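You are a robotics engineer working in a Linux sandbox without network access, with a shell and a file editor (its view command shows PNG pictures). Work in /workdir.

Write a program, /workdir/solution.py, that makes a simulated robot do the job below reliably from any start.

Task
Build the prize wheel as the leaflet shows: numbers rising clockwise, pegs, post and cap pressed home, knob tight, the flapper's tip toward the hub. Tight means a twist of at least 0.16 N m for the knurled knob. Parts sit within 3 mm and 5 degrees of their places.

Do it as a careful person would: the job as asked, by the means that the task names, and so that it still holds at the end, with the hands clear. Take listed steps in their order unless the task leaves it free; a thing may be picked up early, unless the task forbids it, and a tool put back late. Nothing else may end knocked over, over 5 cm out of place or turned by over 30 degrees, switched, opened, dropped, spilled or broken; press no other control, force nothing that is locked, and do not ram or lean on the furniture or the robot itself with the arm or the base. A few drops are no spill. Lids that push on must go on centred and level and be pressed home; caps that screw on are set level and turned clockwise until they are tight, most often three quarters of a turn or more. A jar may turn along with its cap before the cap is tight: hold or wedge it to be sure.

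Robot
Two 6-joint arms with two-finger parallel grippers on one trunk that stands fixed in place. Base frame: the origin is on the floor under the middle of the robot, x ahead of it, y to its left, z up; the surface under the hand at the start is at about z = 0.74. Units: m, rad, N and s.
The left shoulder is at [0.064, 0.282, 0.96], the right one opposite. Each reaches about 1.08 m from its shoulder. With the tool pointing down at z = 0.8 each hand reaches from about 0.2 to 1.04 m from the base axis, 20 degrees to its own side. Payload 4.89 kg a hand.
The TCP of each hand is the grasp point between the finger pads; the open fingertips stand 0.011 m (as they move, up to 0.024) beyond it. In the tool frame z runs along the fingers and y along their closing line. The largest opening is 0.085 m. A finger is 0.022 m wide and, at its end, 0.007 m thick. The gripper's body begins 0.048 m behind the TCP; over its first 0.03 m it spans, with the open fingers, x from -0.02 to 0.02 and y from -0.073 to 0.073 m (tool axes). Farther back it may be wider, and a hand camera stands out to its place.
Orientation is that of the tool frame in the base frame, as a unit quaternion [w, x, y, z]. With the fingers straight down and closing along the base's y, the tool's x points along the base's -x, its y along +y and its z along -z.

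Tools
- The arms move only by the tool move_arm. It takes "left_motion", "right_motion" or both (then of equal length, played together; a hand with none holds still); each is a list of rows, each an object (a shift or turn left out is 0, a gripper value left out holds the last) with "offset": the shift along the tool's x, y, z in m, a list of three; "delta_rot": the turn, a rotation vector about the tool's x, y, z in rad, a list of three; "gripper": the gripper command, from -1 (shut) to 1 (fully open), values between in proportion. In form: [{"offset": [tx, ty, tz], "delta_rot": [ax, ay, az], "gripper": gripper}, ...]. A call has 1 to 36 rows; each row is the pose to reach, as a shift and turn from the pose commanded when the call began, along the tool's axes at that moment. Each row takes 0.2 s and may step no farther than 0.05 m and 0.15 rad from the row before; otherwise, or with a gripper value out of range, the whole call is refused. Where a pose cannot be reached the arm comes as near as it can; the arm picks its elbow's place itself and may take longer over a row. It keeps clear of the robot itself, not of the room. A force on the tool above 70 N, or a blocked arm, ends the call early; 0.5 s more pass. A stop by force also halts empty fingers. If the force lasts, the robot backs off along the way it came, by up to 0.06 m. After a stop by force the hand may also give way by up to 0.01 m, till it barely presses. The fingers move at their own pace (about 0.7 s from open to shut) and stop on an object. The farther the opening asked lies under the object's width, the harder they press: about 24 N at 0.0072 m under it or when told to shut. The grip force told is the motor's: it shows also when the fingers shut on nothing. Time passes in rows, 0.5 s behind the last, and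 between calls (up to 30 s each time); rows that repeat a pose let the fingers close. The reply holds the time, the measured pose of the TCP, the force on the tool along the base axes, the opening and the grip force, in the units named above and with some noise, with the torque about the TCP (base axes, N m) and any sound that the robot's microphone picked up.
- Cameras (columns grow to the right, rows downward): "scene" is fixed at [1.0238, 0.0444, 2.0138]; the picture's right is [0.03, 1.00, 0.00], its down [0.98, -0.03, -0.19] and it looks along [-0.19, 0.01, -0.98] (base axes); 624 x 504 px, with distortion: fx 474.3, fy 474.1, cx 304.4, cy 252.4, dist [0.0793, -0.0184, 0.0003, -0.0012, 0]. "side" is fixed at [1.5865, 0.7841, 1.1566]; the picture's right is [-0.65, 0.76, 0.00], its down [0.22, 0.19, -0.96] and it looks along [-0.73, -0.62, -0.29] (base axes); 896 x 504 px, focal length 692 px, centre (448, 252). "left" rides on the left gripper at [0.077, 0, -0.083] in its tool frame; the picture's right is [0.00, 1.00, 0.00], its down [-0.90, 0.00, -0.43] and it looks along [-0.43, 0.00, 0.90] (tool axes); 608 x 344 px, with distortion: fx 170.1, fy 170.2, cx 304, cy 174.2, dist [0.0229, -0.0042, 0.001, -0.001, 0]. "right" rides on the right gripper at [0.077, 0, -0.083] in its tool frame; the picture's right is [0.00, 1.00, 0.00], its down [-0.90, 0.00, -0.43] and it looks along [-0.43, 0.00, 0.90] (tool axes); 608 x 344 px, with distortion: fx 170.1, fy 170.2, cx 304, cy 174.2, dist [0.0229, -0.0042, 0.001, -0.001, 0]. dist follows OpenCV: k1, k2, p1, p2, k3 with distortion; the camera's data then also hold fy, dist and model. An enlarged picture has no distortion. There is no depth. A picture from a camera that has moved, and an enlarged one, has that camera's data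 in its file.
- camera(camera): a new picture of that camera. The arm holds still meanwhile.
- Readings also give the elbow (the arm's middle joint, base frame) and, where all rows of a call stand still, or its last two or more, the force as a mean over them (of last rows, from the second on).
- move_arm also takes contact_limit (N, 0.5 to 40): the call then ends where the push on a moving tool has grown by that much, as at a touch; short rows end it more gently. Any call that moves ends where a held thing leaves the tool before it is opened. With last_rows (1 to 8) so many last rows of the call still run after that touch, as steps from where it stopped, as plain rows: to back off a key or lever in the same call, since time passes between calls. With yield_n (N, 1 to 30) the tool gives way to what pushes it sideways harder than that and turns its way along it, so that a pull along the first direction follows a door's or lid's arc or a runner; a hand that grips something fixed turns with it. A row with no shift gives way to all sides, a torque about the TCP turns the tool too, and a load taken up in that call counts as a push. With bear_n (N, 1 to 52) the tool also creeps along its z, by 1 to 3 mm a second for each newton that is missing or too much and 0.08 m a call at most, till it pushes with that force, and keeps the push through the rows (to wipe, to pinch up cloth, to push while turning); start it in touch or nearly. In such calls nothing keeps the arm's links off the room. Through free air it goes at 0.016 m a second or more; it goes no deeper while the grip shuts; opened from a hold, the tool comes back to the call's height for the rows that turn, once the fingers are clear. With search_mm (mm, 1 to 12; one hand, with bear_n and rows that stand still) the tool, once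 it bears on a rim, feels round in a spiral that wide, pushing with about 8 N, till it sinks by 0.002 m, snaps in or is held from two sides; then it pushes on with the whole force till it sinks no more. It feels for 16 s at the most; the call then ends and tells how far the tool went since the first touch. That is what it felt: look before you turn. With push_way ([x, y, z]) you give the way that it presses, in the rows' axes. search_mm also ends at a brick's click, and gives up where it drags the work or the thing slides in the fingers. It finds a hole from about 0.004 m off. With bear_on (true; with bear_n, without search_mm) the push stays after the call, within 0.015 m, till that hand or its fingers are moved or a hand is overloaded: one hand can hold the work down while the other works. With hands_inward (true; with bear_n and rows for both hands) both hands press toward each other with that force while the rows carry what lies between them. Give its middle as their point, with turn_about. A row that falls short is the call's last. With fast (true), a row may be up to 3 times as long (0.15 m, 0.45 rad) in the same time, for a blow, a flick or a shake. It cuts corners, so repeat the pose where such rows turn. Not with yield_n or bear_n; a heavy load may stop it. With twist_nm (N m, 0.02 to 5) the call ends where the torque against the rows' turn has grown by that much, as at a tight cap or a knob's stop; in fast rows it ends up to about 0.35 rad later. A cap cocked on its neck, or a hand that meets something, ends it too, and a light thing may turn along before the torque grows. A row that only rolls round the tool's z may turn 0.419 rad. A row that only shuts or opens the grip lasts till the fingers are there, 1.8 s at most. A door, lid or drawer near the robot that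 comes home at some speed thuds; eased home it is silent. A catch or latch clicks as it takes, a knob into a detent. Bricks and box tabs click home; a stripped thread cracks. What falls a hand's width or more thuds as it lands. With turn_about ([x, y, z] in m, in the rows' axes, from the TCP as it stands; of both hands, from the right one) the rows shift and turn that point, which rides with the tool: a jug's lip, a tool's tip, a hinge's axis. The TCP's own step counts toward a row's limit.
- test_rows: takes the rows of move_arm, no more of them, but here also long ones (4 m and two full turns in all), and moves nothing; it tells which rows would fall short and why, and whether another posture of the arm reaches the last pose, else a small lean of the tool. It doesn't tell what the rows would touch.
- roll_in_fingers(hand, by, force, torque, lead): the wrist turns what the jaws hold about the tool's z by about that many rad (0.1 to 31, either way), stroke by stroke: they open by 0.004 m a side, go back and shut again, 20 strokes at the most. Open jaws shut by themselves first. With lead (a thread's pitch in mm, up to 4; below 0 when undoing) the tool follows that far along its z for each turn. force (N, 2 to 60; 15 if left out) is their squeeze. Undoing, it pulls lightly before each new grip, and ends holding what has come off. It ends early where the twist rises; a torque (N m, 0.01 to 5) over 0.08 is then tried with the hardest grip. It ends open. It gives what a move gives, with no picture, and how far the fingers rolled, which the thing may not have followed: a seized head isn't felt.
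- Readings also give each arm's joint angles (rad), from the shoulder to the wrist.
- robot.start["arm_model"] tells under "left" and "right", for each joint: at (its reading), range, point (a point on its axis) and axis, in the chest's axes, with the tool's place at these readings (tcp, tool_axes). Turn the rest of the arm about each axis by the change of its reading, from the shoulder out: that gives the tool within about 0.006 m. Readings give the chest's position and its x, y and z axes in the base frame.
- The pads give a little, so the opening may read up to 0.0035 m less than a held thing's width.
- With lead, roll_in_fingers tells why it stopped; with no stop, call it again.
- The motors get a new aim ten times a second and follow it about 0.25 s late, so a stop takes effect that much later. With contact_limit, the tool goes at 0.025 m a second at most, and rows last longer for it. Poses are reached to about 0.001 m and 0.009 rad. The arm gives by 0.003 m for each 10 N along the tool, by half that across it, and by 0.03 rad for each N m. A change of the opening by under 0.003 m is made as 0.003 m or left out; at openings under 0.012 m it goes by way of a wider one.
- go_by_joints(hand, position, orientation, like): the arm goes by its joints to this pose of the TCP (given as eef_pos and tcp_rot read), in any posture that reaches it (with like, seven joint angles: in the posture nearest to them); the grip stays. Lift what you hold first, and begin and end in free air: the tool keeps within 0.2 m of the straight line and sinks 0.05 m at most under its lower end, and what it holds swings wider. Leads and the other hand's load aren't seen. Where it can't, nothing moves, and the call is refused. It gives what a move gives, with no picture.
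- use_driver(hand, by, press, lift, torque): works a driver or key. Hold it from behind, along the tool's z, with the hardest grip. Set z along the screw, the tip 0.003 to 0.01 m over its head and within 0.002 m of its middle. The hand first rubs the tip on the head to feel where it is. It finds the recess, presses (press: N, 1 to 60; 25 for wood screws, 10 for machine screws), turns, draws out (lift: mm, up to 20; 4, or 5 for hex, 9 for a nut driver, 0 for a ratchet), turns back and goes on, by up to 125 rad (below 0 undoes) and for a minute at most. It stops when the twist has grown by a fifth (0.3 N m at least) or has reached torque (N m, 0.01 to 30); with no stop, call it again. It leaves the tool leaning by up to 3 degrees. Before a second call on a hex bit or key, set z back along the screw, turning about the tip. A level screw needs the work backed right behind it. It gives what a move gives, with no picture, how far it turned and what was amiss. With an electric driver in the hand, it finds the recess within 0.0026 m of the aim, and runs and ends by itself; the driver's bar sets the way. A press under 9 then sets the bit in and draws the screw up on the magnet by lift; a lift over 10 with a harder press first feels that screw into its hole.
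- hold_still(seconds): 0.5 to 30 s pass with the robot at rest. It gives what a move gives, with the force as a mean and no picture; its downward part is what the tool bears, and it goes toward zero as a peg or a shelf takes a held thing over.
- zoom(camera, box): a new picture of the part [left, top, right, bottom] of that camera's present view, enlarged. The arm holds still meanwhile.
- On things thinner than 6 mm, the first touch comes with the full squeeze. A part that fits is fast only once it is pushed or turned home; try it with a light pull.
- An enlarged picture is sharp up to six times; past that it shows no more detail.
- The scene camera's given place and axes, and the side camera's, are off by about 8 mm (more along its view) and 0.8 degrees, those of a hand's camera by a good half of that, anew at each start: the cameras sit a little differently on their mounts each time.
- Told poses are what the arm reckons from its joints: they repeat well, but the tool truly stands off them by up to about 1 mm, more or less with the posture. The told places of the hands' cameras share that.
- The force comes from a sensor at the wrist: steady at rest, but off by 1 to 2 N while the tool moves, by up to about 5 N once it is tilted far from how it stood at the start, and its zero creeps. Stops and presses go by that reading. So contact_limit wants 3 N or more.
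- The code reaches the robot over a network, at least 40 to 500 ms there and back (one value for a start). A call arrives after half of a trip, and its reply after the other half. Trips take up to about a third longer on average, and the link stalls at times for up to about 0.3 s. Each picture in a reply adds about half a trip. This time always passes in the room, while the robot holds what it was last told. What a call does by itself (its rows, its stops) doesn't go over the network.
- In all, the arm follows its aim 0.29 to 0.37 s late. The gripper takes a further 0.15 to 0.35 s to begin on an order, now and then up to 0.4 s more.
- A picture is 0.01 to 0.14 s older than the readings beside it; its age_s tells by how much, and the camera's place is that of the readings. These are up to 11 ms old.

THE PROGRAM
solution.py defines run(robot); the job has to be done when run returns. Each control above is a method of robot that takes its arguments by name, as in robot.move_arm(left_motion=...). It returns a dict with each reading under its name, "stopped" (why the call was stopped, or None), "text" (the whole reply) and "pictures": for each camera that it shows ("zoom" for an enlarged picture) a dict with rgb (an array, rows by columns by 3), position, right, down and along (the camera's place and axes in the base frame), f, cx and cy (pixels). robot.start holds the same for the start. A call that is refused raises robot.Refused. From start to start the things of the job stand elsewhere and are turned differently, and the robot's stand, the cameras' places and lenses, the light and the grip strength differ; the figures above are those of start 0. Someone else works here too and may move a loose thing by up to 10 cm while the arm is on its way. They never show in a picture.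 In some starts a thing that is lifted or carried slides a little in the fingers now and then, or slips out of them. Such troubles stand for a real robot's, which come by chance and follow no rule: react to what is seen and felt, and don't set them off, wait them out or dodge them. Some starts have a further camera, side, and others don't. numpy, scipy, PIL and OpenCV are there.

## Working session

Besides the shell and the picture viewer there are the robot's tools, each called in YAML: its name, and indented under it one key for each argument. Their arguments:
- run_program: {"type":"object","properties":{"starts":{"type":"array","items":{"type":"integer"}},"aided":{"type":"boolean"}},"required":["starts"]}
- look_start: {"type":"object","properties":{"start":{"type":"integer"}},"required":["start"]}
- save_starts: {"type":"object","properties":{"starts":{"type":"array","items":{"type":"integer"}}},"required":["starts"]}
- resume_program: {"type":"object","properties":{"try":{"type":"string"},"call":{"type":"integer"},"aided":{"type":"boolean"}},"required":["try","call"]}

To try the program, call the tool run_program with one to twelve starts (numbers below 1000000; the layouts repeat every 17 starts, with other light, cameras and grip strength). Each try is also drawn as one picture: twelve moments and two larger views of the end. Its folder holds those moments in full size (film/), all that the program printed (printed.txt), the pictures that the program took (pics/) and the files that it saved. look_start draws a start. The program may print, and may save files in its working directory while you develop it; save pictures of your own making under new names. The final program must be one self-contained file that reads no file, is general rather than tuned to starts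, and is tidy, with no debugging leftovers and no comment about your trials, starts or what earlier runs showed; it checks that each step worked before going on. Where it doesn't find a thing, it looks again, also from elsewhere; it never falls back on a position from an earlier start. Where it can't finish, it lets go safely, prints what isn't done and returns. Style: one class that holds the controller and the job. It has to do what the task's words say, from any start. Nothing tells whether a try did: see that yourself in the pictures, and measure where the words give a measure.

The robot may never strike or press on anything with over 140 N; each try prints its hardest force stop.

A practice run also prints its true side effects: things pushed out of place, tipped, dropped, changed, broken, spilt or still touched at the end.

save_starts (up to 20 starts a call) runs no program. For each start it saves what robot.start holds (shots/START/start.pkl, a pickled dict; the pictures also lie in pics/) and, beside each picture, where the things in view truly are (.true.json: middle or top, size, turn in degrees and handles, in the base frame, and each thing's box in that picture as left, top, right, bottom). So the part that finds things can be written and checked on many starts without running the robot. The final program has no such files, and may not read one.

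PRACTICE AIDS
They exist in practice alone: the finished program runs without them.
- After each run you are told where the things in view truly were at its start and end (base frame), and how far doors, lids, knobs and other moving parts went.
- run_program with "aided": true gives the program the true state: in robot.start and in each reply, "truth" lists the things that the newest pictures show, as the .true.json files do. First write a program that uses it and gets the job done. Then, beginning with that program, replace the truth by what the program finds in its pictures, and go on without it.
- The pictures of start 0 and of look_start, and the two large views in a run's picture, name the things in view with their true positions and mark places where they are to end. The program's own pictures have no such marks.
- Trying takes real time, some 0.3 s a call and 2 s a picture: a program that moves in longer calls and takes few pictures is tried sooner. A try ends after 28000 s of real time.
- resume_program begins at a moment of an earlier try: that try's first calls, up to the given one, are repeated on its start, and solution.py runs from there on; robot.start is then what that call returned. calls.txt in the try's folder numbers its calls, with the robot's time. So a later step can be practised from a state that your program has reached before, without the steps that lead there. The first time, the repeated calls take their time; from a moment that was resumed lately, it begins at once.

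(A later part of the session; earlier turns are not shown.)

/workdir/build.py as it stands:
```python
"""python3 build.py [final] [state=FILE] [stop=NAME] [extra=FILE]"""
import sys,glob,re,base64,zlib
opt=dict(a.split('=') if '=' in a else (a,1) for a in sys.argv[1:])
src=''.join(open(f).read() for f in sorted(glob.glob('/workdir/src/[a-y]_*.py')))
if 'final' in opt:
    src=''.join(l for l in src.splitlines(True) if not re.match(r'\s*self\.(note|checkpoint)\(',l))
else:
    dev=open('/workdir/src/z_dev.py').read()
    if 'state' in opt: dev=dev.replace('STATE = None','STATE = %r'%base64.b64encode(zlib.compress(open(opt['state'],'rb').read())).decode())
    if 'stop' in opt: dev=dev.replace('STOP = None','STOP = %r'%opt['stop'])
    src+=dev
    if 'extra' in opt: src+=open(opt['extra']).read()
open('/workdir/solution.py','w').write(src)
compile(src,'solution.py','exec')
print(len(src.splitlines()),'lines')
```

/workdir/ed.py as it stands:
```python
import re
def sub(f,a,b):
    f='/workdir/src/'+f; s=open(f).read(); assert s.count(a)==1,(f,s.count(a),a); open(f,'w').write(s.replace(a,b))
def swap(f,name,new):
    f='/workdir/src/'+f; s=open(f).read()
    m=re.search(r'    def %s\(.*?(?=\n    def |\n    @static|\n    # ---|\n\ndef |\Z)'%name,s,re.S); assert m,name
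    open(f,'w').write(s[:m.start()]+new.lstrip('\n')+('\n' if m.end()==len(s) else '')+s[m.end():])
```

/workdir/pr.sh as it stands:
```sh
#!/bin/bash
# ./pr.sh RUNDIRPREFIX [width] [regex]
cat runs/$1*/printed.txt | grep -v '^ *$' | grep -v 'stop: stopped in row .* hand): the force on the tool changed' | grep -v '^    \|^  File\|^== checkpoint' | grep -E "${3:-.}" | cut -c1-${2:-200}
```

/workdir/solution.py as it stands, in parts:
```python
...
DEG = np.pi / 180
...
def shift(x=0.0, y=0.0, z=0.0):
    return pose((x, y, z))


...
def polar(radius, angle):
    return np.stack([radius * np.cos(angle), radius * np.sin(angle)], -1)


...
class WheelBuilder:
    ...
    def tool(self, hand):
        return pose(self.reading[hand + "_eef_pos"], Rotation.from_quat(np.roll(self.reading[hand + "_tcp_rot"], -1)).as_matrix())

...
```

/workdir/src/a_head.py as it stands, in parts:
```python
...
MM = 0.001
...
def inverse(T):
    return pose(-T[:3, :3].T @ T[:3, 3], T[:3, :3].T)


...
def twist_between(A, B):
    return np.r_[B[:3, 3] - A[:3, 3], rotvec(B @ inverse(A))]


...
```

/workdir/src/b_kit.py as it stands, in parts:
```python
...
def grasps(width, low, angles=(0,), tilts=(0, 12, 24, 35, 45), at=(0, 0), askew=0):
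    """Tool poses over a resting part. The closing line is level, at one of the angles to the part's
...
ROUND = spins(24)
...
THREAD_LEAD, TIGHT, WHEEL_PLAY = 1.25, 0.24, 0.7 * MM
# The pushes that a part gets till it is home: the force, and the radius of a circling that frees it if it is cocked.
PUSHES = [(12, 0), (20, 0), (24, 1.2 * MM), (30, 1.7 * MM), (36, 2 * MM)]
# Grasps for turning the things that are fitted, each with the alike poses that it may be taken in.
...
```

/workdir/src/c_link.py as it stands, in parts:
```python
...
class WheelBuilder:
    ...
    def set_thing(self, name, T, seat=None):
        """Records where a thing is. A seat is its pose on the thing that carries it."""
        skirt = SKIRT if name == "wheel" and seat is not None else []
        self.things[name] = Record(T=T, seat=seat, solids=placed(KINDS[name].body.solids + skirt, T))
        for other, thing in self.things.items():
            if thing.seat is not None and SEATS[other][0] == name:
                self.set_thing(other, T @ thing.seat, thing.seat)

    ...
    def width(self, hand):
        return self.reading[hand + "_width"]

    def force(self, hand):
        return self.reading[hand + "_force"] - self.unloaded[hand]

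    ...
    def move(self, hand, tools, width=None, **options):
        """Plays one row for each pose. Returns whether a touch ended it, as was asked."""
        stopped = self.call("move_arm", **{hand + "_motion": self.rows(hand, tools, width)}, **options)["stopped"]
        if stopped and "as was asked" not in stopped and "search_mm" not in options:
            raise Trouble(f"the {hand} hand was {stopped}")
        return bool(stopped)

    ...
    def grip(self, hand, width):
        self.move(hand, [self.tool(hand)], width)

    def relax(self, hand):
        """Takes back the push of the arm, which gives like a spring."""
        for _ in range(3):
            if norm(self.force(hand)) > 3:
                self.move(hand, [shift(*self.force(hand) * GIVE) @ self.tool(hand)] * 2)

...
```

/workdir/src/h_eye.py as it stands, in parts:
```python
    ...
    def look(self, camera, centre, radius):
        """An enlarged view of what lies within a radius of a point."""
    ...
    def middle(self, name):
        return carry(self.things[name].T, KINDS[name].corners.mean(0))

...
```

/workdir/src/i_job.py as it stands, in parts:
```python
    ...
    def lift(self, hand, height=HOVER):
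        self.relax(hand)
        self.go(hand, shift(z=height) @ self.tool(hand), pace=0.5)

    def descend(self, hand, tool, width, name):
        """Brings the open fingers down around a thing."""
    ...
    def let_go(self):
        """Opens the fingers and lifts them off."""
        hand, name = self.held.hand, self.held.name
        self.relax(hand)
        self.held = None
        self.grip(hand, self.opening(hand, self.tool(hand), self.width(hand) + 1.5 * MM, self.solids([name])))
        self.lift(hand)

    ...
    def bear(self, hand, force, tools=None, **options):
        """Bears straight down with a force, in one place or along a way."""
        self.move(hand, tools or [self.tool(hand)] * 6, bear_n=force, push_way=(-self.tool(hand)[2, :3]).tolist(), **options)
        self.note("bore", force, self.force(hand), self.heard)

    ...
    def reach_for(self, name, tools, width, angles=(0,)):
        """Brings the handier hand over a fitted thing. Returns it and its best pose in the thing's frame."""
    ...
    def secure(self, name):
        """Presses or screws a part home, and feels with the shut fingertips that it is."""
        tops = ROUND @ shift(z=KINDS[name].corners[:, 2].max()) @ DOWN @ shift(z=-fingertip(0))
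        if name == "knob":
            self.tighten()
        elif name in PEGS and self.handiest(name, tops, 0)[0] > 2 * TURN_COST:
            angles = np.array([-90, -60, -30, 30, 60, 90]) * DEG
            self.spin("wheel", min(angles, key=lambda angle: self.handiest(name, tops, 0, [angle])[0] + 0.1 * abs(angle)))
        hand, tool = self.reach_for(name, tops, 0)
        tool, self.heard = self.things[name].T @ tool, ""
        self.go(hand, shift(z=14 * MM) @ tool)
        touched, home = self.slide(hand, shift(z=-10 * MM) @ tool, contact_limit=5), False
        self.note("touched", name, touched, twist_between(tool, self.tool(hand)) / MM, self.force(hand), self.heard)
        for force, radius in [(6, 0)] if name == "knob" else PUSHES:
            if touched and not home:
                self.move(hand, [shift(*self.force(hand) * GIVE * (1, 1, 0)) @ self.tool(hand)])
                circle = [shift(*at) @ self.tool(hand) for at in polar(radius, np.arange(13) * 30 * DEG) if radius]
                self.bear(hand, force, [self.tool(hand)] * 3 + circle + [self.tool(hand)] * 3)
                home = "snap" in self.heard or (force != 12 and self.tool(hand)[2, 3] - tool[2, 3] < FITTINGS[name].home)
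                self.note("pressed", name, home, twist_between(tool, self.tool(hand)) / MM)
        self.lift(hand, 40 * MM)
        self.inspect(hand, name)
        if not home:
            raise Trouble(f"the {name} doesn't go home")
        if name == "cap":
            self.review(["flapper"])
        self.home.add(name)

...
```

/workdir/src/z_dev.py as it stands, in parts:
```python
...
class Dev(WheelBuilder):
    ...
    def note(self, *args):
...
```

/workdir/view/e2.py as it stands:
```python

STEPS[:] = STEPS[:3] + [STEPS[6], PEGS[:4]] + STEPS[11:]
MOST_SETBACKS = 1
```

resume_program:
  try: "020_start21"
  call: 319

```text
start 21: the program ran to its end; ended at 591 s after 33 calls; force stops 0; side effects: none; picture: runs/022_start21/film.png
truly, at the start (base frame, m): thrust bearing middle [0.838, 0.269, 0.745], turned 108.0 degrees; wooden wheel middle [0.964, -0.426, 0.752], turned -37.0 degrees; red segment middle [0.999, 0.02, 0.746], turned 147.0 degrees; yellow segment middle [0.733, 0.332, 0.746], turned 89.0 degrees; green segment middle [0.987, 0.363, 0.746], turned 11.0 degrees; white segment middle [0.522, 0.197, 0.746], turned 96.0 degrees; blue segment middle [0.538, 0.331, 0.746], turned 1.0 degrees; orange segment middle [0.694, 0.094, 0.746], turned 75.0 degrees; hub cover middle [0.707, -0.469, 0.748], turned 95.0 degrees; red flapper middle [0.604, -0.012, 0.745], turned 180.0 degrees; brass peg middle [0.665, -0.068, 0.745], turned -98.0 degrees; brass peg middle [0.751, -0.353, 0.745], turned -67.0 degrees; brass peg middle [0.914, -0.071, 0.745], turned 105.0 degrees; brass peg middle [0.702, -0.293, 0.745], turned 158.0 degrees; brass peg middle [0.431, -0.411, 0.745], turned 151.0 degrees; brass peg middle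 [0.83, 0.078, 0.745], turned 52.0 degrees
truly, at the end (base frame, m): wooden wheel middle [0.79, -0.139, 0.784], turned -29.0 degrees; red segment middle [0.853, -0.175, 0.79], turned 61.0 degrees; yellow segment middle [0.733, 0.332, 0.746], turned 89.0 degrees; green segment middle [0.987, 0.363, 0.746], turned 11.0 degrees; white segment middle [0.522, 0.197, 0.746], turned 96.0 degrees; blue segment middle [0.789, -0.068, 0.79], turned -179.0 degrees; orange segment middle [0.694, 0.094, 0.746], turned 75.0 degrees; hub cover middle [0.707, -0.469, 0.748], turned 95.0 degrees; red flapper middle [0.79, -0.013, 0.801], turned 90.0 degrees; brass peg middle [0.665, -0.068, 0.745], turned -98.0 degrees; brass peg middle [0.736, -0.234, 0.792], turned 107.0 degrees; brass peg middle [0.681, -0.14, 0.792], turned -33.0 degrees; brass peg middle [0.702, -0.293, 0.745], turned 158.0 degrees; brass peg middle [0.844, -0.045, 0.792], turned 4.0 degrees; brass peg middle [0.899, -0.138, 0.792], turned 46.0 degrees; knurled knob middle [0.902, 0.137, 0.749], turned -26.0 degrees
 574s] touched cap True [-0.1  -0.41  1.01  3.71 -2.5  -3.31] [-0.8  0.   2.3] 
[342] heard snap move_arm
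[342 577s] bore 12 [-0.9 -0.1 11.7] snap
[342 577s] pressed cap True [-0.2  -0.41 -0.29  1.21 -6.21 -3.31]
[347 582s] locate wheel 0.9461 (790.5 -139.6 31.8 h0.5 t0.0) v086
[348 582s] inspect cap 0.9815 (790.4 2.3 66.7 h90.2 t0.4) v087 [-0.18 -0.06  0.29  3.8  -5.75  0.  ]
[350 585s] locate wheel 0.9154 (790.5 -139.1 31.7 h0.6 t0.0) v088
[351 585s] inspect flapper 0.9639 (790.6 2.7 56.2 h-90.0 t0.0) v089 [-0.19  0.23 -0.16  0.    0.   -5.31]
The prize wheel is built.
real 59 s, 352 calls
```

```bash
cd /workdir; ./pr.sh 022 140 | grep -v 'locate wheel'
```

```text
[319 546s] plan cap left  tilt -12 w18 cost 0.2 turn 0 
[321 549s] locate cap 0.9815 (952.9 134.7 -0.2 h0.0 t0.0) v078
[323 553s] at grasp [ 0.23  0.13 -0.1  -0.71  1.36  1.51] [-0.3 -0.1  0.3]
[324 554s] grip 0.018 0.018 [-0.2  0.2  0.7]
[328 558s] locate post 0.8261 (790.3 2.5 21.4 h90.2 t0.0) v080
[330 561s] load cap 0.7647 (790.6 3.3 82.2 h-14.8 t0.1) v081 [0.09 0.51 0.21 0.03 0.07 4.28]
[331 564s] down cap True 1.429 [ 0.2 -0.6  0.5] [ 0.21  0.52  1.43 -0.23 -2.02 -2.91]
[335 567s] inspect cap 1 (790.6 3.0 67.4 h90.2 t0.2) v083 [ 0.45 -0.3   1.04  3.76 -1.26  0.  ]
[338 570s] inspect cap 0.9815 (790.8 2.8 67.3 h90.2 t0.7) v085 [ 0.29 -0.47  0.92 10.98 -4.66  0.  ]
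[340 574s] touched cap True [-0.1  -0.41  1.01  3.71 -2.5  -3.31] [-0.8  0.   2.3] 
[342] heard snap move_arm
[342 577s] bore 12 [-0.9 -0.1 11.7] snap
[342 577s] pressed cap True [-0.2  -0.41 -0.29  1.21 -6.21 -3.31]
[348 582s] inspect cap 0.9815 (790.4 2.3 66.7 h90.2 t0.4) v087 [-0.18 -0.06  0.29  3.8  -5.75  0.  ]
[351 585s] inspect flapper 0.9639 (790.6 2.7 56.2 h-90.0 t0.0) v089 [-0.19  0.23 -0.16  0.    0.   -5.31]
The prize wheel is built.
real 59 s, 352 calls
```

```bash
cd /workdir; ./pr.sh 020_start21 140 'inspect cap' | cut -c1-130; python3 - <<'E'
from ed import *
sub('i_job.py','''                circle = [shift(*at) @ self.tool(hand) for at in polar(radius, np.arange(13) * 30 * DEG) if radius]
                self.bear(hand, force, [self.tool(hand)] * 3 + circle + [self.tool(hand)] * 3)
''','''                strokes = [shift(*radius * at) @ self.tool(hand) for at in WIGGLE if radius]
                self.bear(hand, force, [self.tool(hand)] * 3 + strokes + [self.tool(hand)] * 3)
''')
sub('b_kit.py','''# The pushes that a part gets till it is home: the force, and the radius of a circling that frees it if it is cocked.
''','''# The pushes that a part gets till it is home: the force, and the reach of a wiggle that frees it if it is cocked.
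WIGGLE = polar(np.sin(np.arange(30) * 36 * DEG), np.arange(30) * 6 * DEG)
''')
E
python3 build.py extra=view/e2.py state=runs/020_start21/state0368.pkl; sed -i 's/MOST_SETBACKS = 1/MOST_SETBACKS = 2/' solution.py
```

```text
[335 567s] inspect cap 0.9815 (790.3 2.4 67.7 h90.2 t0.3) v083 [-0.19 -0.11  1.35  3.08 -5.08 -0.  ]
[338 570s] inspect cap 1 (790.4 2.6 67.7 h90.2 t0.6) v085 [-0.07 -0.19  1.36  5.94 -9.48 -0.  ]
[356 603s] inspect cap 1 (790.4 2.4 67.9 h90.2 t0.6) v087 [-0.24 -0.17  1.57 -8.74 -5.33  0.  ]
[371 624s] inspect cap 0.9815 (790.1 2.0 67.3 h90.2 t0.6) v089 [-0.63  0.1   1.02  4.38  9.92 -0.  ]
[389 658s] inspect cap 1 (789.9 2.4 67.5 h90.2 t0.6) v091 [-0.26  0.25  1.18  6.07  8.8  -0.  ]
[404 678s] inspect cap 1 (790.5 2.7 68.3 h90.2 t0.2) v093 [-0.01 -0.2   1.96 -0.3  -3.71 -0.  ]
[422 712s] inspect cap 1 (790.1 2.5 68.0 h90.2 t0.4) v095 [-0.15  0.14  1.66 -1.82 -6.79  0.  ]
[437 733s] inspect cap 0.9259 (790.4 3.1 68.5 h90.2 t0.9) v097 [ 0.41 -0.15  2.21 -1.04 15.63  0.  ]
[454 762s] inspect cap 0.9815 (790.7 2.8 68.6 h90.2 t1.2) v099 [ 0.11 -0.38  2.27 -1.41 20.85  0.  ]
1800 lines
```

resume_program:
  try: "020_start21"
  call: 368

```text
start 21: the program ran to its end; ended at 799 s after 89 calls; force stops 0; side effects: none; picture: runs/023_start21/film.png
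truly, at the start (base frame, m): thrust bearing middle [0.838, 0.269, 0.745], turned 108.0 degrees; wooden wheel middle [0.964, -0.426, 0.752], turned -37.0 degrees; red segment middle [0.999, 0.02, 0.746], turned 147.0 degrees; yellow segment middle [0.733, 0.332, 0.746], turned 89.0 degrees; green segment middle [0.987, 0.363, 0.746], turned 11.0 degrees; white segment middle [0.522, 0.197, 0.746], turned 96.0 degrees; blue segment middle [0.538, 0.331, 0.746], turned 1.0 degrees; orange segment middle [0.694, 0.094, 0.746], turned 75.0 degrees; hub cover middle [0.707, -0.469, 0.748], turned 95.0 degrees; red flapper middle [0.604, -0.012, 0.745], turned 180.0 degrees; brass peg middle [0.665, -0.068, 0.745], turned -98.0 degrees; brass peg middle [0.751, -0.353, 0.745], turned -67.0 degrees; brass peg middle [0.914, -0.071, 0.745], turned 105.0 degrees; brass peg middle [0.702, -0.293, 0.745], turned 158.0 degrees; brass peg middle [0.431, -0.411, 0.745], turned 151.0 degrees; brass peg middle [0.83, 0.078, 0.745], turned 52.0 degrees
truly, at the end (base frame, m): wooden wheel middle [0.79, -0.139, 0.784], turned -30.0 degrees; red segment middle [0.853, -0.175, 0.79], turned 61.0 degrees; yellow segment middle [0.733, 0.332, 0.746], turned 89.0 degrees; green segment middle [0.987, 0.363, 0.746], turned 11.0 degrees; white segment middle [0.522, 0.197, 0.746], turned 96.0 degrees; blue segment middle [0.789, -0.068, 0.79], turned -179.0 degrees; orange segment middle [0.694, 0.094, 0.746], turned 75.0 degrees; hub cover middle [0.707, -0.469, 0.748], turned 95.0 degrees; red flapper middle [0.79, -0.013, 0.801], turned 91.0 degrees; brass peg middle [0.665, -0.068, 0.745], turned -98.0 degrees; brass peg middle [0.736, -0.234, 0.792], turned 107.0 degrees;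 brass peg middle [0.681, -0.14, 0.792], turned -33.0 degrees; brass peg middle [0.702, -0.293, 0.745], turned 158.0 degrees; brass peg middle [0.844, -0.045, 0.792], turned 4.0 degrees; brass peg middle [0.899, -0.139, 0.792], turned 46.0 degrees; knurled knob middle [0.902, 0.137, 0.749], turned -26.0 degrees
 0.23  1.17 -4.22 -9.91  4.25]
[446 770s] bore 24 [-2.6  1.  25. ] 
[446 770s] pressed cap False [  0.31  -0.07   0.97  -2.8  -11.32   4.25]
[448 779s] bore 30 [-1.2  0.8 31.1] 
[448 779s] pressed cap False [  0.71   0.13   0.97  -7.03 -15.56   2.83]
[450 788s] bore 36 [ 0.3  1.3 36.2] 
[450 788s] pressed cap False [  1.11   0.13   0.77  -7.03 -18.39   2.83]
[455 794s] locate wheel 0.9726 (790.3 -139.7 31.6 h0.4 t0.0) v098
[456 794s] inspect cap 0.9815 (790.4 2.9 69.0 h90.2 t0.9) v099 [ 0.24 -0.25  2.67 -1.64 15.58 -0.  ]
Setback: the cap doesn't go home.
Not done: cap.
real 385 s, 457 calls
```

```bash
cd /workdir; ./pr.sh 023 140 | grep -v 'locate wheel'
```

```text
[371 618s] inspect cap 1 (790.1 2.1 68.0 h90.2 t0.1) v089 [-0.54  0.1   1.66  0.82  1.68  0.  ]
[373 623s] touched cap True [ 0.01 -0.67  1.27  3.74 -2.46 -1.48] [-0.3  0.8  2.1] 
[375 626s] bore 12 [-2.1 -0.9 13.6] 
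[375 626s] pressed cap False [ 0.21 -0.57  1.17  1.73  1.    0.25]
[377 629s] bore 20 [-1.1 -0.5 20. ] 
[377 629s] pressed cap False [ 0.41 -0.67  1.07  2.01 -3.46 -1.48]
[379 638s] bore 24 [-1.9 -2.7 23.6] 
[379 638s] pressed cap False [ 0.71 -0.47  0.77  0.28 -4.47 -1.48]
[381 647s] bore 30 [-1.  -0.2 30.1] 
[381 647s] pressed cap False [ 0.71 -0.17  0.67  4.01 -6.92  0.25]
[383 657s] bore 36 [-2.9 -0.9 36.5] 
[383 657s] pressed cap False [  0.91  -0.07   0.67   4.29 -11.38   0.25]
[389 662s] inspect cap 1 (789.9 2.2 67.4 h90.2 t0.8) v091 [-0.47  0.27  1.03  7.97 12.07 -0.  ]
Setback: the cap doesn't go home.
[391 668s] work wheel 0.9252 (789.7 -139.3 31.6 h0.6 t0.0)
[404 684s] inspect cap 0.9815 (790.4 2.6 68.1 h90.2 t0.3) v093 [-0.03 -0.23  1.72  0.04 -5.07  0.  ]
[406 688s] touched cap True [ 0.11  0.23  1.17 -3.7   1.52 -4.73] [-0.1  0.8  0.7] 
[408 691s] bore 12 [-3.   1.6 11.8] 
[408 691s] pressed cap False [ 0.31  0.03  0.97  2.61  1.09 -4.73]
[410 694s] bore 20 [-2.9  0.6 20.6] 
[410 694s] pressed cap False [ 0.31  0.43  0.87  1.09 -2.61 -6.58]
[412 703s] bore 24 [-1.2  1.5 24. ] 
[412 703s] pressed cap False [ 0.31  0.53  0.77  1.41 -7.07 -4.73]
[414 712s] bore 30 [-2.5  1.7 29.7] 
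[414 712s] pressed cap False [ 0.61  0.63  0.77 -0.43 -6.31 -4.73]
[416 722s] bore 36 [-1.7  2.5 36.1] 
[416 722s] pressed cap False [  0.51   0.43   0.67   1.74 -11.53  -4.73]
[422 727s] inspect cap 1 (790.1 2.7 68.6 h90.2 t0.5) v095 [ 0.04  0.09  2.32 -8.2   1.57  0.  ]
Setback: the cap doesn't go home.
[425 734s] work wheel 0.9348 (789.8 -139.2 31.6 h0.5 t0.0)
[438 750s] inspect cap 0.9815 (790.5 2.9 68.6 h90.2 t1.1) v097 [ 0.23 -0.27  2.23 -2.57 18.41 -0.  ]
[440 754s] touched cap True [-0.49  0.23  1.47  0.    0.    2.83] [-1.1  0.5  1.3] 
[442 757s] bore 12 [-3.4  1.8 13.2] 
[442 757s] pressed cap False [-0.19  0.13  1.27 -1.4  -4.24  2.83]
[444 760s] bore 20 [-1.6  0.4 18.9] 
[444 760s] pressed cap False [-0.09  0.23  1.17 -4.22 -9.91  4.25]
[446 770s] bore 24 [-2.6  1.  25. ] 
[446 770s] pressed cap False [  0.31  -0.07   0.97  -2.8  -11.32   4.25]
[448 779s] bore 30 [-1.2  0.8 31.1] 
[448 779s] pressed cap False [  0.71   0.13   0.97  -7.03 -15.56   2.83]
[450 788s] bore 36 [ 0.3  1.3 36.2] 
[450 788s] pressed cap False [  1.11   0.13   0.77  -7.03 -18.39   2.83]
[456 794s] inspect cap 0.9815 (790.4 2.9 69.0 h90.2 t0.9) v099 [ 0.24 -0.25  2.67 -1.64 15.58 -0.  ]
Setback: the cap doesn't go home.
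Not done: cap.
real 385 s, 457 calls
```

```bash
cd /workdir; cat > view/e3.py <<'E'

def build(self):
    tools = np.vstack([ROUND @ h.tool for h in grasps(18, 3.5, tilts=(0,))])
    hand, tool = self.reach_for("cap", tools, 0.028)
    tool = self.things["cap"].T @ tool
    self.descend(hand, tool, 0.028, "cap")
    self.grip(hand, 0)
    self.move(hand, [self.tool(hand)] * 3)
    self.note("gripped", self.width(hand), self.force(hand))
    for k in range(8):
        self.move(hand, [shift(z=0.6 * MM) @ self.tool(hand)] * 4)
        self.note("pull", twist_between(tool, self.tool(hand)) / MM, self.force(hand), self.heard)
        if self.force(hand)[2] < -4:
            break
    self.note("load", "cap", self.things["cap"].T, self.look(hand, self.middle("cap"), 0.025))
    self.heard = ""
    self.bear(hand, 15)
    self.note("pushed", twist_between(tool, self.tool(hand)) / MM, self.force(hand), self.heard)
    self.relax(hand)
    self.grip(hand, 0.028)
    self.lift(hand)
    self.secure("cap")
Dev.build = build
PUSHES[2:] = []
E
python3 build.py extra=view/e3.py state=runs/020_start21/state0368.pkl
```

```text
1821 lines
```

resume_program:
  try: "020_start21"
  call: 368

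```text
start 21: the program ran to its end; ended at 661 s after 33 calls; force stops 0; side effects: none; picture: runs/024_start21/film.png
truly, at the start (base frame, m): thrust bearing middle [0.838, 0.269, 0.745], turned 108.0 degrees; wooden wheel middle [0.964, -0.426, 0.752], turned -37.0 degrees; red segment middle [0.999, 0.02, 0.746], turned 147.0 degrees; yellow segment middle [0.733, 0.332, 0.746], turned 89.0 degrees; green segment middle [0.987, 0.363, 0.746], turned 11.0 degrees; white segment middle [0.522, 0.197, 0.746], turned 96.0 degrees; blue segment middle [0.538, 0.331, 0.746], turned 1.0 degrees; orange segment middle [0.694, 0.094, 0.746], turned 75.0 degrees; hub cover middle [0.707, -0.469, 0.748], turned 95.0 degrees; red flapper middle [0.604, -0.012, 0.745], turned 180.0 degrees; brass peg middle [0.665, -0.068, 0.745], turned -98.0 degrees; brass peg middle [0.751, -0.353, 0.745], turned -67.0 degrees; brass peg middle [0.914, -0.071, 0.745], turned 105.0 degrees; brass peg middle [0.702, -0.293, 0.745], turned 158.0 degrees; brass peg middle [0.431, -0.411, 0.745], turned 151.0 degrees; brass peg middle [0.83, 0.078, 0.745], turned 52.0 degrees
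truly, at the end (base frame, m): wooden wheel middle [0.79, -0.139, 0.784], turned -29.0 degrees; red segment middle [0.853, -0.175, 0.79], turned 61.0 degrees; yellow segment middle [0.733, 0.332, 0.746], turned 89.0 degrees; green segment middle [0.987, 0.363, 0.746], turned 11.0 degrees; white segment middle [0.522, 0.197, 0.746], turned 96.0 degrees; blue segment middle [0.789, -0.068, 0.79], turned -179.0 degrees; orange segment middle [0.694, 0.094, 0.746], turned 75.0 degrees; hub cover middle [0.707, -0.469, 0.748], turned 95.0 degrees; red flapper middle [0.79, -0.013, 0.801], turned 91.0 degrees; brass peg middle [0.665, -0.068, 0.745], turned -98.0 degrees; brass peg middle [0.736, -0.234, 0.792], turned 107.0 degrees; brass peg middle [0.681, -0.14, 0.792], turned -33.0 degrees; brass peg middle [0.702, -0.293, 0.745], turned 158.0 degrees; brass peg middle [0.844, -0.045, 0.792], turned 4.0 degrees; brass peg middle [0.899, -0.138, 0.792], turned 46.0 degrees; knurled knob middle [0.902, 0.137, 0.749], turned -26.0 degrees
-1.9 -1.7 19.6] 
[395 654s] pressed cap False [ 0.11  0.43  0.97  3.38 -2.92  0.72]
[400 660s] locate wheel 0.9585 (790.0 -139.3 31.6 h0.7 t0.0) v093
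[401 660s] inspect cap 1 (789.8 2.2 68.1 h90.2 t0.3) v094 [-0.44  0.41  1.8   1.48 -5.83  0.  ]
Traceback (most recent call last):
  File "solution.py", line 1791, in run
    job.build()
    ~~~~~~~~~^^
  File "solution.py", line 1819, in build
    self.secure("cap")
    ~~~~~~~~~~~^^^^^^^
  File "solution.py", line 1614, in secure
    raise Trouble(f"the {name} doesn't go home")
<run_path>.Trouble: the cap doesn't go home

real 81 s, 401 calls
```

```bash
cd /workdir; ./pr.sh 024 140 | grep -v 'locate wheel'
```

```text
[371 618s] inspect cap 1 (790.2 2.3 67.5 h90.2 t0.6) v089 [-0.37 -0.    1.14  5.05  8.62  0.  ]
[373 623s] at grasp [ 0.31 -0.37  0.49 -8.2   2.18  0.25] [ 0.   0.3 -0.1]
[375 626s] gripped 0.018 [-0.5  0.8  0.3]
[376 628s] pull [ 0.01 -0.37  0.49 -8.2   2.18  0.25] [-0.7  0.9  0.4] 
[377 629s] pull [ 0.01 -0.37  0.49 -8.2   2.18  0.25] [ 0.2  0.7 -2.8] 
[378 631s] pull [ 0.01 -0.37  0.49 -8.2   2.18  0.25] [ 0.   0.7 -2.8] 
[379 632s] pull [ 0.01 -0.37  0.49 -8.2   2.18  0.25] [ 0.1  0.6 -6. ] 
[380 632s] load cap (790.2 2.7 66.3 h90.2 t0.0) v090
[381 635s] bore 15 [-5.4 -2.4 15.9] 
[381 635s] pushed [ 0.01 -0.27  0.49 -7.2   0.45  0.25] [-5.4 -2.4 15.9] 
[389 644s] inspect cap 0.9815 (790.3 2.2 67.3 h90.2 t0.7) v092 [-0.48 -0.08  0.96  9.76  6.63 -0.  ]
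[391 648s] touched cap True [-0.09  0.43  1.17  1.08  2.62  0.72] [-0.4 -0.3  1.4] 
[393 651s] bore 12 [-2.8 -1.7 11.4] 
[393 651s] pressed cap False [0.01 0.53 1.07 1.85 0.77 0.72]
[395 654s] bore 20 [-1.9 -1.7 19.6] 
[395 654s] pressed cap False [ 0.11  0.43  0.97  3.38 -2.92  0.72]
[401 660s] inspect cap 1 (789.8 2.2 68.1 h90.2 t0.3) v094 [-0.44  0.41  1.8   1.48 -5.83  0.  ]
Traceback (most recent call last):
<run_path>.Trouble: the cap doesn't go home
real 81 s, 401 calls
```

```bash
cd /workdir; sed -n 329,334p runs/020_start21/calls.txt; cat > solution.py <<'E'
def run(robot):
    print(robot.start.get("heard"), robot.start.get("stopped"))
    print(robot.start["text"][:900])
E
```

```text
329 561.5 s move_arm
330 561.8 s zoom
331 564.0 s move_arm
332 565.5 s move_arm
333 567.2 s move_arm
334 567.5 s zoom
```

resume_program:
  try: "020_start21"
  call: 331

```text
start 21: the program ran to its end; ended at 564 s after 0 calls; force stops 0; side effects: wheel cap is still touched; picture: runs/025_start21/film.png
truly, at the start (base frame, m): thrust bearing middle [0.838, 0.269, 0.745], turned 108.0 degrees; wooden wheel middle [0.964, -0.426, 0.752], turned -37.0 degrees; red segment middle [0.999, 0.02, 0.746], turned 147.0 degrees; yellow segment middle [0.733, 0.332, 0.746], turned 89.0 degrees; green segment middle [0.987, 0.363, 0.746], turned 11.0 degrees; white segment middle [0.522, 0.197, 0.746], turned 96.0 degrees; blue segment middle [0.538, 0.331, 0.746], turned 1.0 degrees; orange segment middle [0.694, 0.094, 0.746], turned 75.0 degrees; hub cover middle [0.707, -0.469, 0.748], turned 95.0 degrees; red flapper middle [0.604, -0.012, 0.745], turned 180.0 degrees; brass peg middle [0.665, -0.068, 0.745], turned -98.0 degrees; brass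 peg middle [0.751, -0.353, 0.745], turned -67.0 degrees; brass peg middle [0.914, -0.071, 0.745], turned 105.0 degrees; brass peg middle [0.702, -0.293, 0.745], turned 158.0 degrees; brass peg middle [0.431, -0.411, 0.745], turned 151.0 degrees; brass peg middle [0.83, 0.078, 0.745], turned 52.0 degrees
truly, at the end (base frame, m): wooden wheel middle [0.79, -0.139, 0.784], turned -29.0 degrees; red segment middle [0.853, -0.175, 0.79], turned 61.0 degrees; yellow segment middle [0.733, 0.332, 0.746], turned 89.0 degrees; green segment middle [0.987, 0.363, 0.746], turned 11.0 degrees; white segment middle [0.522, 0.197, 0.746], turned 96.0 degrees; blue segment middle [0.789, -0.068, 0.79], turned -179.0 degrees; orange segment middle [0.694, 0.094, 0.746], turned 75.0 degrees; hub cover middle [0.707, -0.469, 0.748], turned 95.0 degrees; red flapper middle [0.79, -0.013, 0.801], turned 90.0 degrees; brass peg middle [0.665, -0.068, 0.745], turned -98.0 degrees; brass peg middle [0.736, -0.234, 0.792], turned 107.0 degrees; brass peg middle [0.681, -0.14, 0.792], turned -33.0 degrees; brass peg middle [0.702, -0.293, 0.745], turned 158.0 degrees; brass peg middle [0.844, -0.045, 0.792], turned 4.0 degrees; brass peg middle [0.899, -0.138, 0.792], turned 46.0 degrees; knurled knob middle [0.902, 0.137, 0.749], turned -26.0 degrees
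None stopped in row 1 (left hand): the force on the tool changed by as much as was asked; the commanded pose now lies on the row's line, as far along as the tool got
time: 564.0
left_eef_pos: [0.7923, 0.0018, 0.8356]
left_tcp_rot: [0.104, 0.128, 0.986, -0.014]
left_force: [0.9, 0.2, 1.7]
left_ft_torque: [0.0, 0.13, 0.0]
left_width: 0.018
left_finger_force: 41.9
left_joint angles: [0.365, 0.901, 0.0, 1.126, 2.238, 1.592, 0.106]
left_elbow: [0.3689, 0.2939, 1.2238]
right_eef_pos: [0.4209, -0.45, 1.1209]
right_tcp_rot: [0.0, 0.001, 1.0, -0.001]
right_force: [-0.4, 1.2, -0.4]
right_ft_torque: [-0.17, -0.07, -0.01]
right_width: 0.0465
right_finger_force: 0.0
right_joint angles: [-0.461, -0.374, 0.0, 1.925, 1.552, 1.573, -0.459]
right_elbow: [-0.076, -0.3448, 1.3561]
left joints allow a turn about the tool's z of: [3.142, -2.967]
chest position: [0.0, 0.0001, 0.96]
chest axes: [[1.0, 0.0, 0.0], [0.0, 1.0, 0.0], [0.0, 0.0, 1.0]]
stopped in row 1 (left hand): the force on the tool changed by as much as was asked; the commanded pose now lies on the row's line
```

```bash
cd /workdir; cat > view/e3.py <<'E'

def build(self):
    self.set_thing("cap", self.things["post"].T @ shift(z=45 * MM), shift(z=45 * MM))
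    self.unloaded["left"] = np.array([0.6, 0.5, 0.4])
    self.held = Record(hand="left", name="cap", width=0.018, grip=inverse(self.tool("left")) @ self.things["cap"].T)
    self.let_go()
    self.set_thing("cap", self.things["post"].T @ shift(z=45 * MM), shift(z=45 * MM))
    self.secure("cap")
Dev.build = build
PUSHES[2:] = []
E
python3 build.py extra=view/e3.py state=runs/020_start21/state0335.pkl
```

```text
1807 lines
```

resume_program:
  try: "020_start21"
  call: 331

```text
start 21: the program ran to its end; ended at 586 s after 17 calls; force stops 0; side effects: none; picture: runs/026_start21/film.png
truly, at the start (base frame, m): thrust bearing middle [0.838, 0.269, 0.745], turned 108.0 degrees; wooden wheel middle [0.964, -0.426, 0.752], turned -37.0 degrees; red segment middle [0.999, 0.02, 0.746], turned 147.0 degrees; yellow segment middle [0.733, 0.332, 0.746], turned 89.0 degrees; green segment middle [0.987, 0.363, 0.746], turned 11.0 degrees; white segment middle [0.522, 0.197, 0.746], turned 96.0 degrees; blue segment middle [0.538, 0.331, 0.746], turned 1.0 degrees; orange segment middle [0.694, 0.094, 0.746], turned 75.0 degrees; hub cover middle [0.707, -0.469, 0.748], turned 95.0 degrees; red flapper middle [0.604, -0.012, 0.745], turned 180.0 degrees; brass peg middle [0.665, -0.068, 0.745], turned -98.0 degrees; brass peg middle [0.751, -0.353, 0.745], turned -67.0 degrees; brass peg middle [0.914, -0.071, 0.745], turned 105.0 degrees; brass peg middle [0.702, -0.293, 0.745], turned 158.0 degrees; brass peg middle [0.431, -0.411, 0.745], turned 151.0 degrees; brass peg middle [0.83, 0.078, 0.745], turned 52.0 degrees
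truly, at the end (base frame, m): wooden wheel middle [0.79, -0.139, 0.784], turned -29.0 degrees; red segment middle [0.853, -0.175, 0.79], turned 61.0 degrees; yellow segment middle [0.733, 0.332, 0.746], turned 89.0 degrees; green segment middle [0.987, 0.363, 0.746], turned 11.0 degrees; white segment middle [0.522, 0.197, 0.746], turned 96.0 degrees; blue segment middle [0.789, -0.068, 0.79], turned -179.0 degrees; orange segment middle [0.694, 0.094, 0.746], turned 75.0 degrees; hub cover middle [0.707, -0.469, 0.748], turned 95.0 degrees; red flapper middle [0.79, -0.013, 0.801], turned 90.0 degrees; brass peg middle [0.665, -0.068, 0.745], turned -98.0 degrees; brass peg middle [0.736, -0.234, 0.792], turned 107.0 degrees; brass peg middle [0.681, -0.14, 0.792], turned -33.0 degrees; brass peg middle [0.702, -0.293, 0.745], turned 158.0 degrees; brass peg middle [0.844, -0.045, 0.792], turned 4.0 degrees; brass peg middle [0.899, -0.138, 0.792], turned 46.0 degrees; knurled knob middle [0.902, 0.137, 0.749], turned -26.0 degrees
-4.5  1.8 22.1] 
[346 579s] pressed cap False [ 0.25 -0.33  1.07 -4.22 -1.47 -1.07]
[351 585s] locate wheel 0.9151 (790.6 -139.0 31.7 h0.6 t0.0) v086
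[352 585s] inspect cap 1 (790.5 2.6 67.4 h90.2 t0.5) v087 [-0.18 -0.26  1.06  6.57 -5.81 -0.  ]
Traceback (most recent call last):
  File "solution.py", line 1791, in run
    job.build()
    ~~~~~~~~~^^
  File "solution.py", line 1805, in build
    self.secure("cap")
    ~~~~~~~~~~~^^^^^^^
  File "solution.py", line 1614, in secure
    raise Trouble(f"the {name} doesn't go home")
<run_path>.Trouble: the cap doesn't go home

real 37 s, 352 calls
```

```bash
cd /workdir; ./pr.sh 026 140 | grep -v 'locate wheel'
```

```text
[336] heard snap move_arm
[340 569s] inspect cap 1 (790.2 2.4 67.7 h90.2 t0.4) v085 [-0.26 -0.01  1.33  3.54 -6.18  0.  ]
[342 573s] touched cap True [ 0.15 -0.13  1.37 -1.47  4.22 -1.07] [-0.3 -0.7  1.4] 
[344 576s] bore 12 [-2.8  1.  13. ] 
[344 576s] pressed cap False [ 0.15 -0.33  1.17 -3.97  0.51 -1.07]
[346 579s] bore 20 [-4.5  1.8 22.1] 
[346 579s] pressed cap False [ 0.25 -0.33  1.07 -4.22 -1.47 -1.07]
[352 585s] inspect cap 1 (790.5 2.6 67.4 h90.2 t0.5) v087 [-0.18 -0.26  1.06  6.57 -5.81 -0.  ]
Traceback (most recent call last):
<run_path>.Trouble: the cap doesn't go home
real 37 s, 352 calls
```

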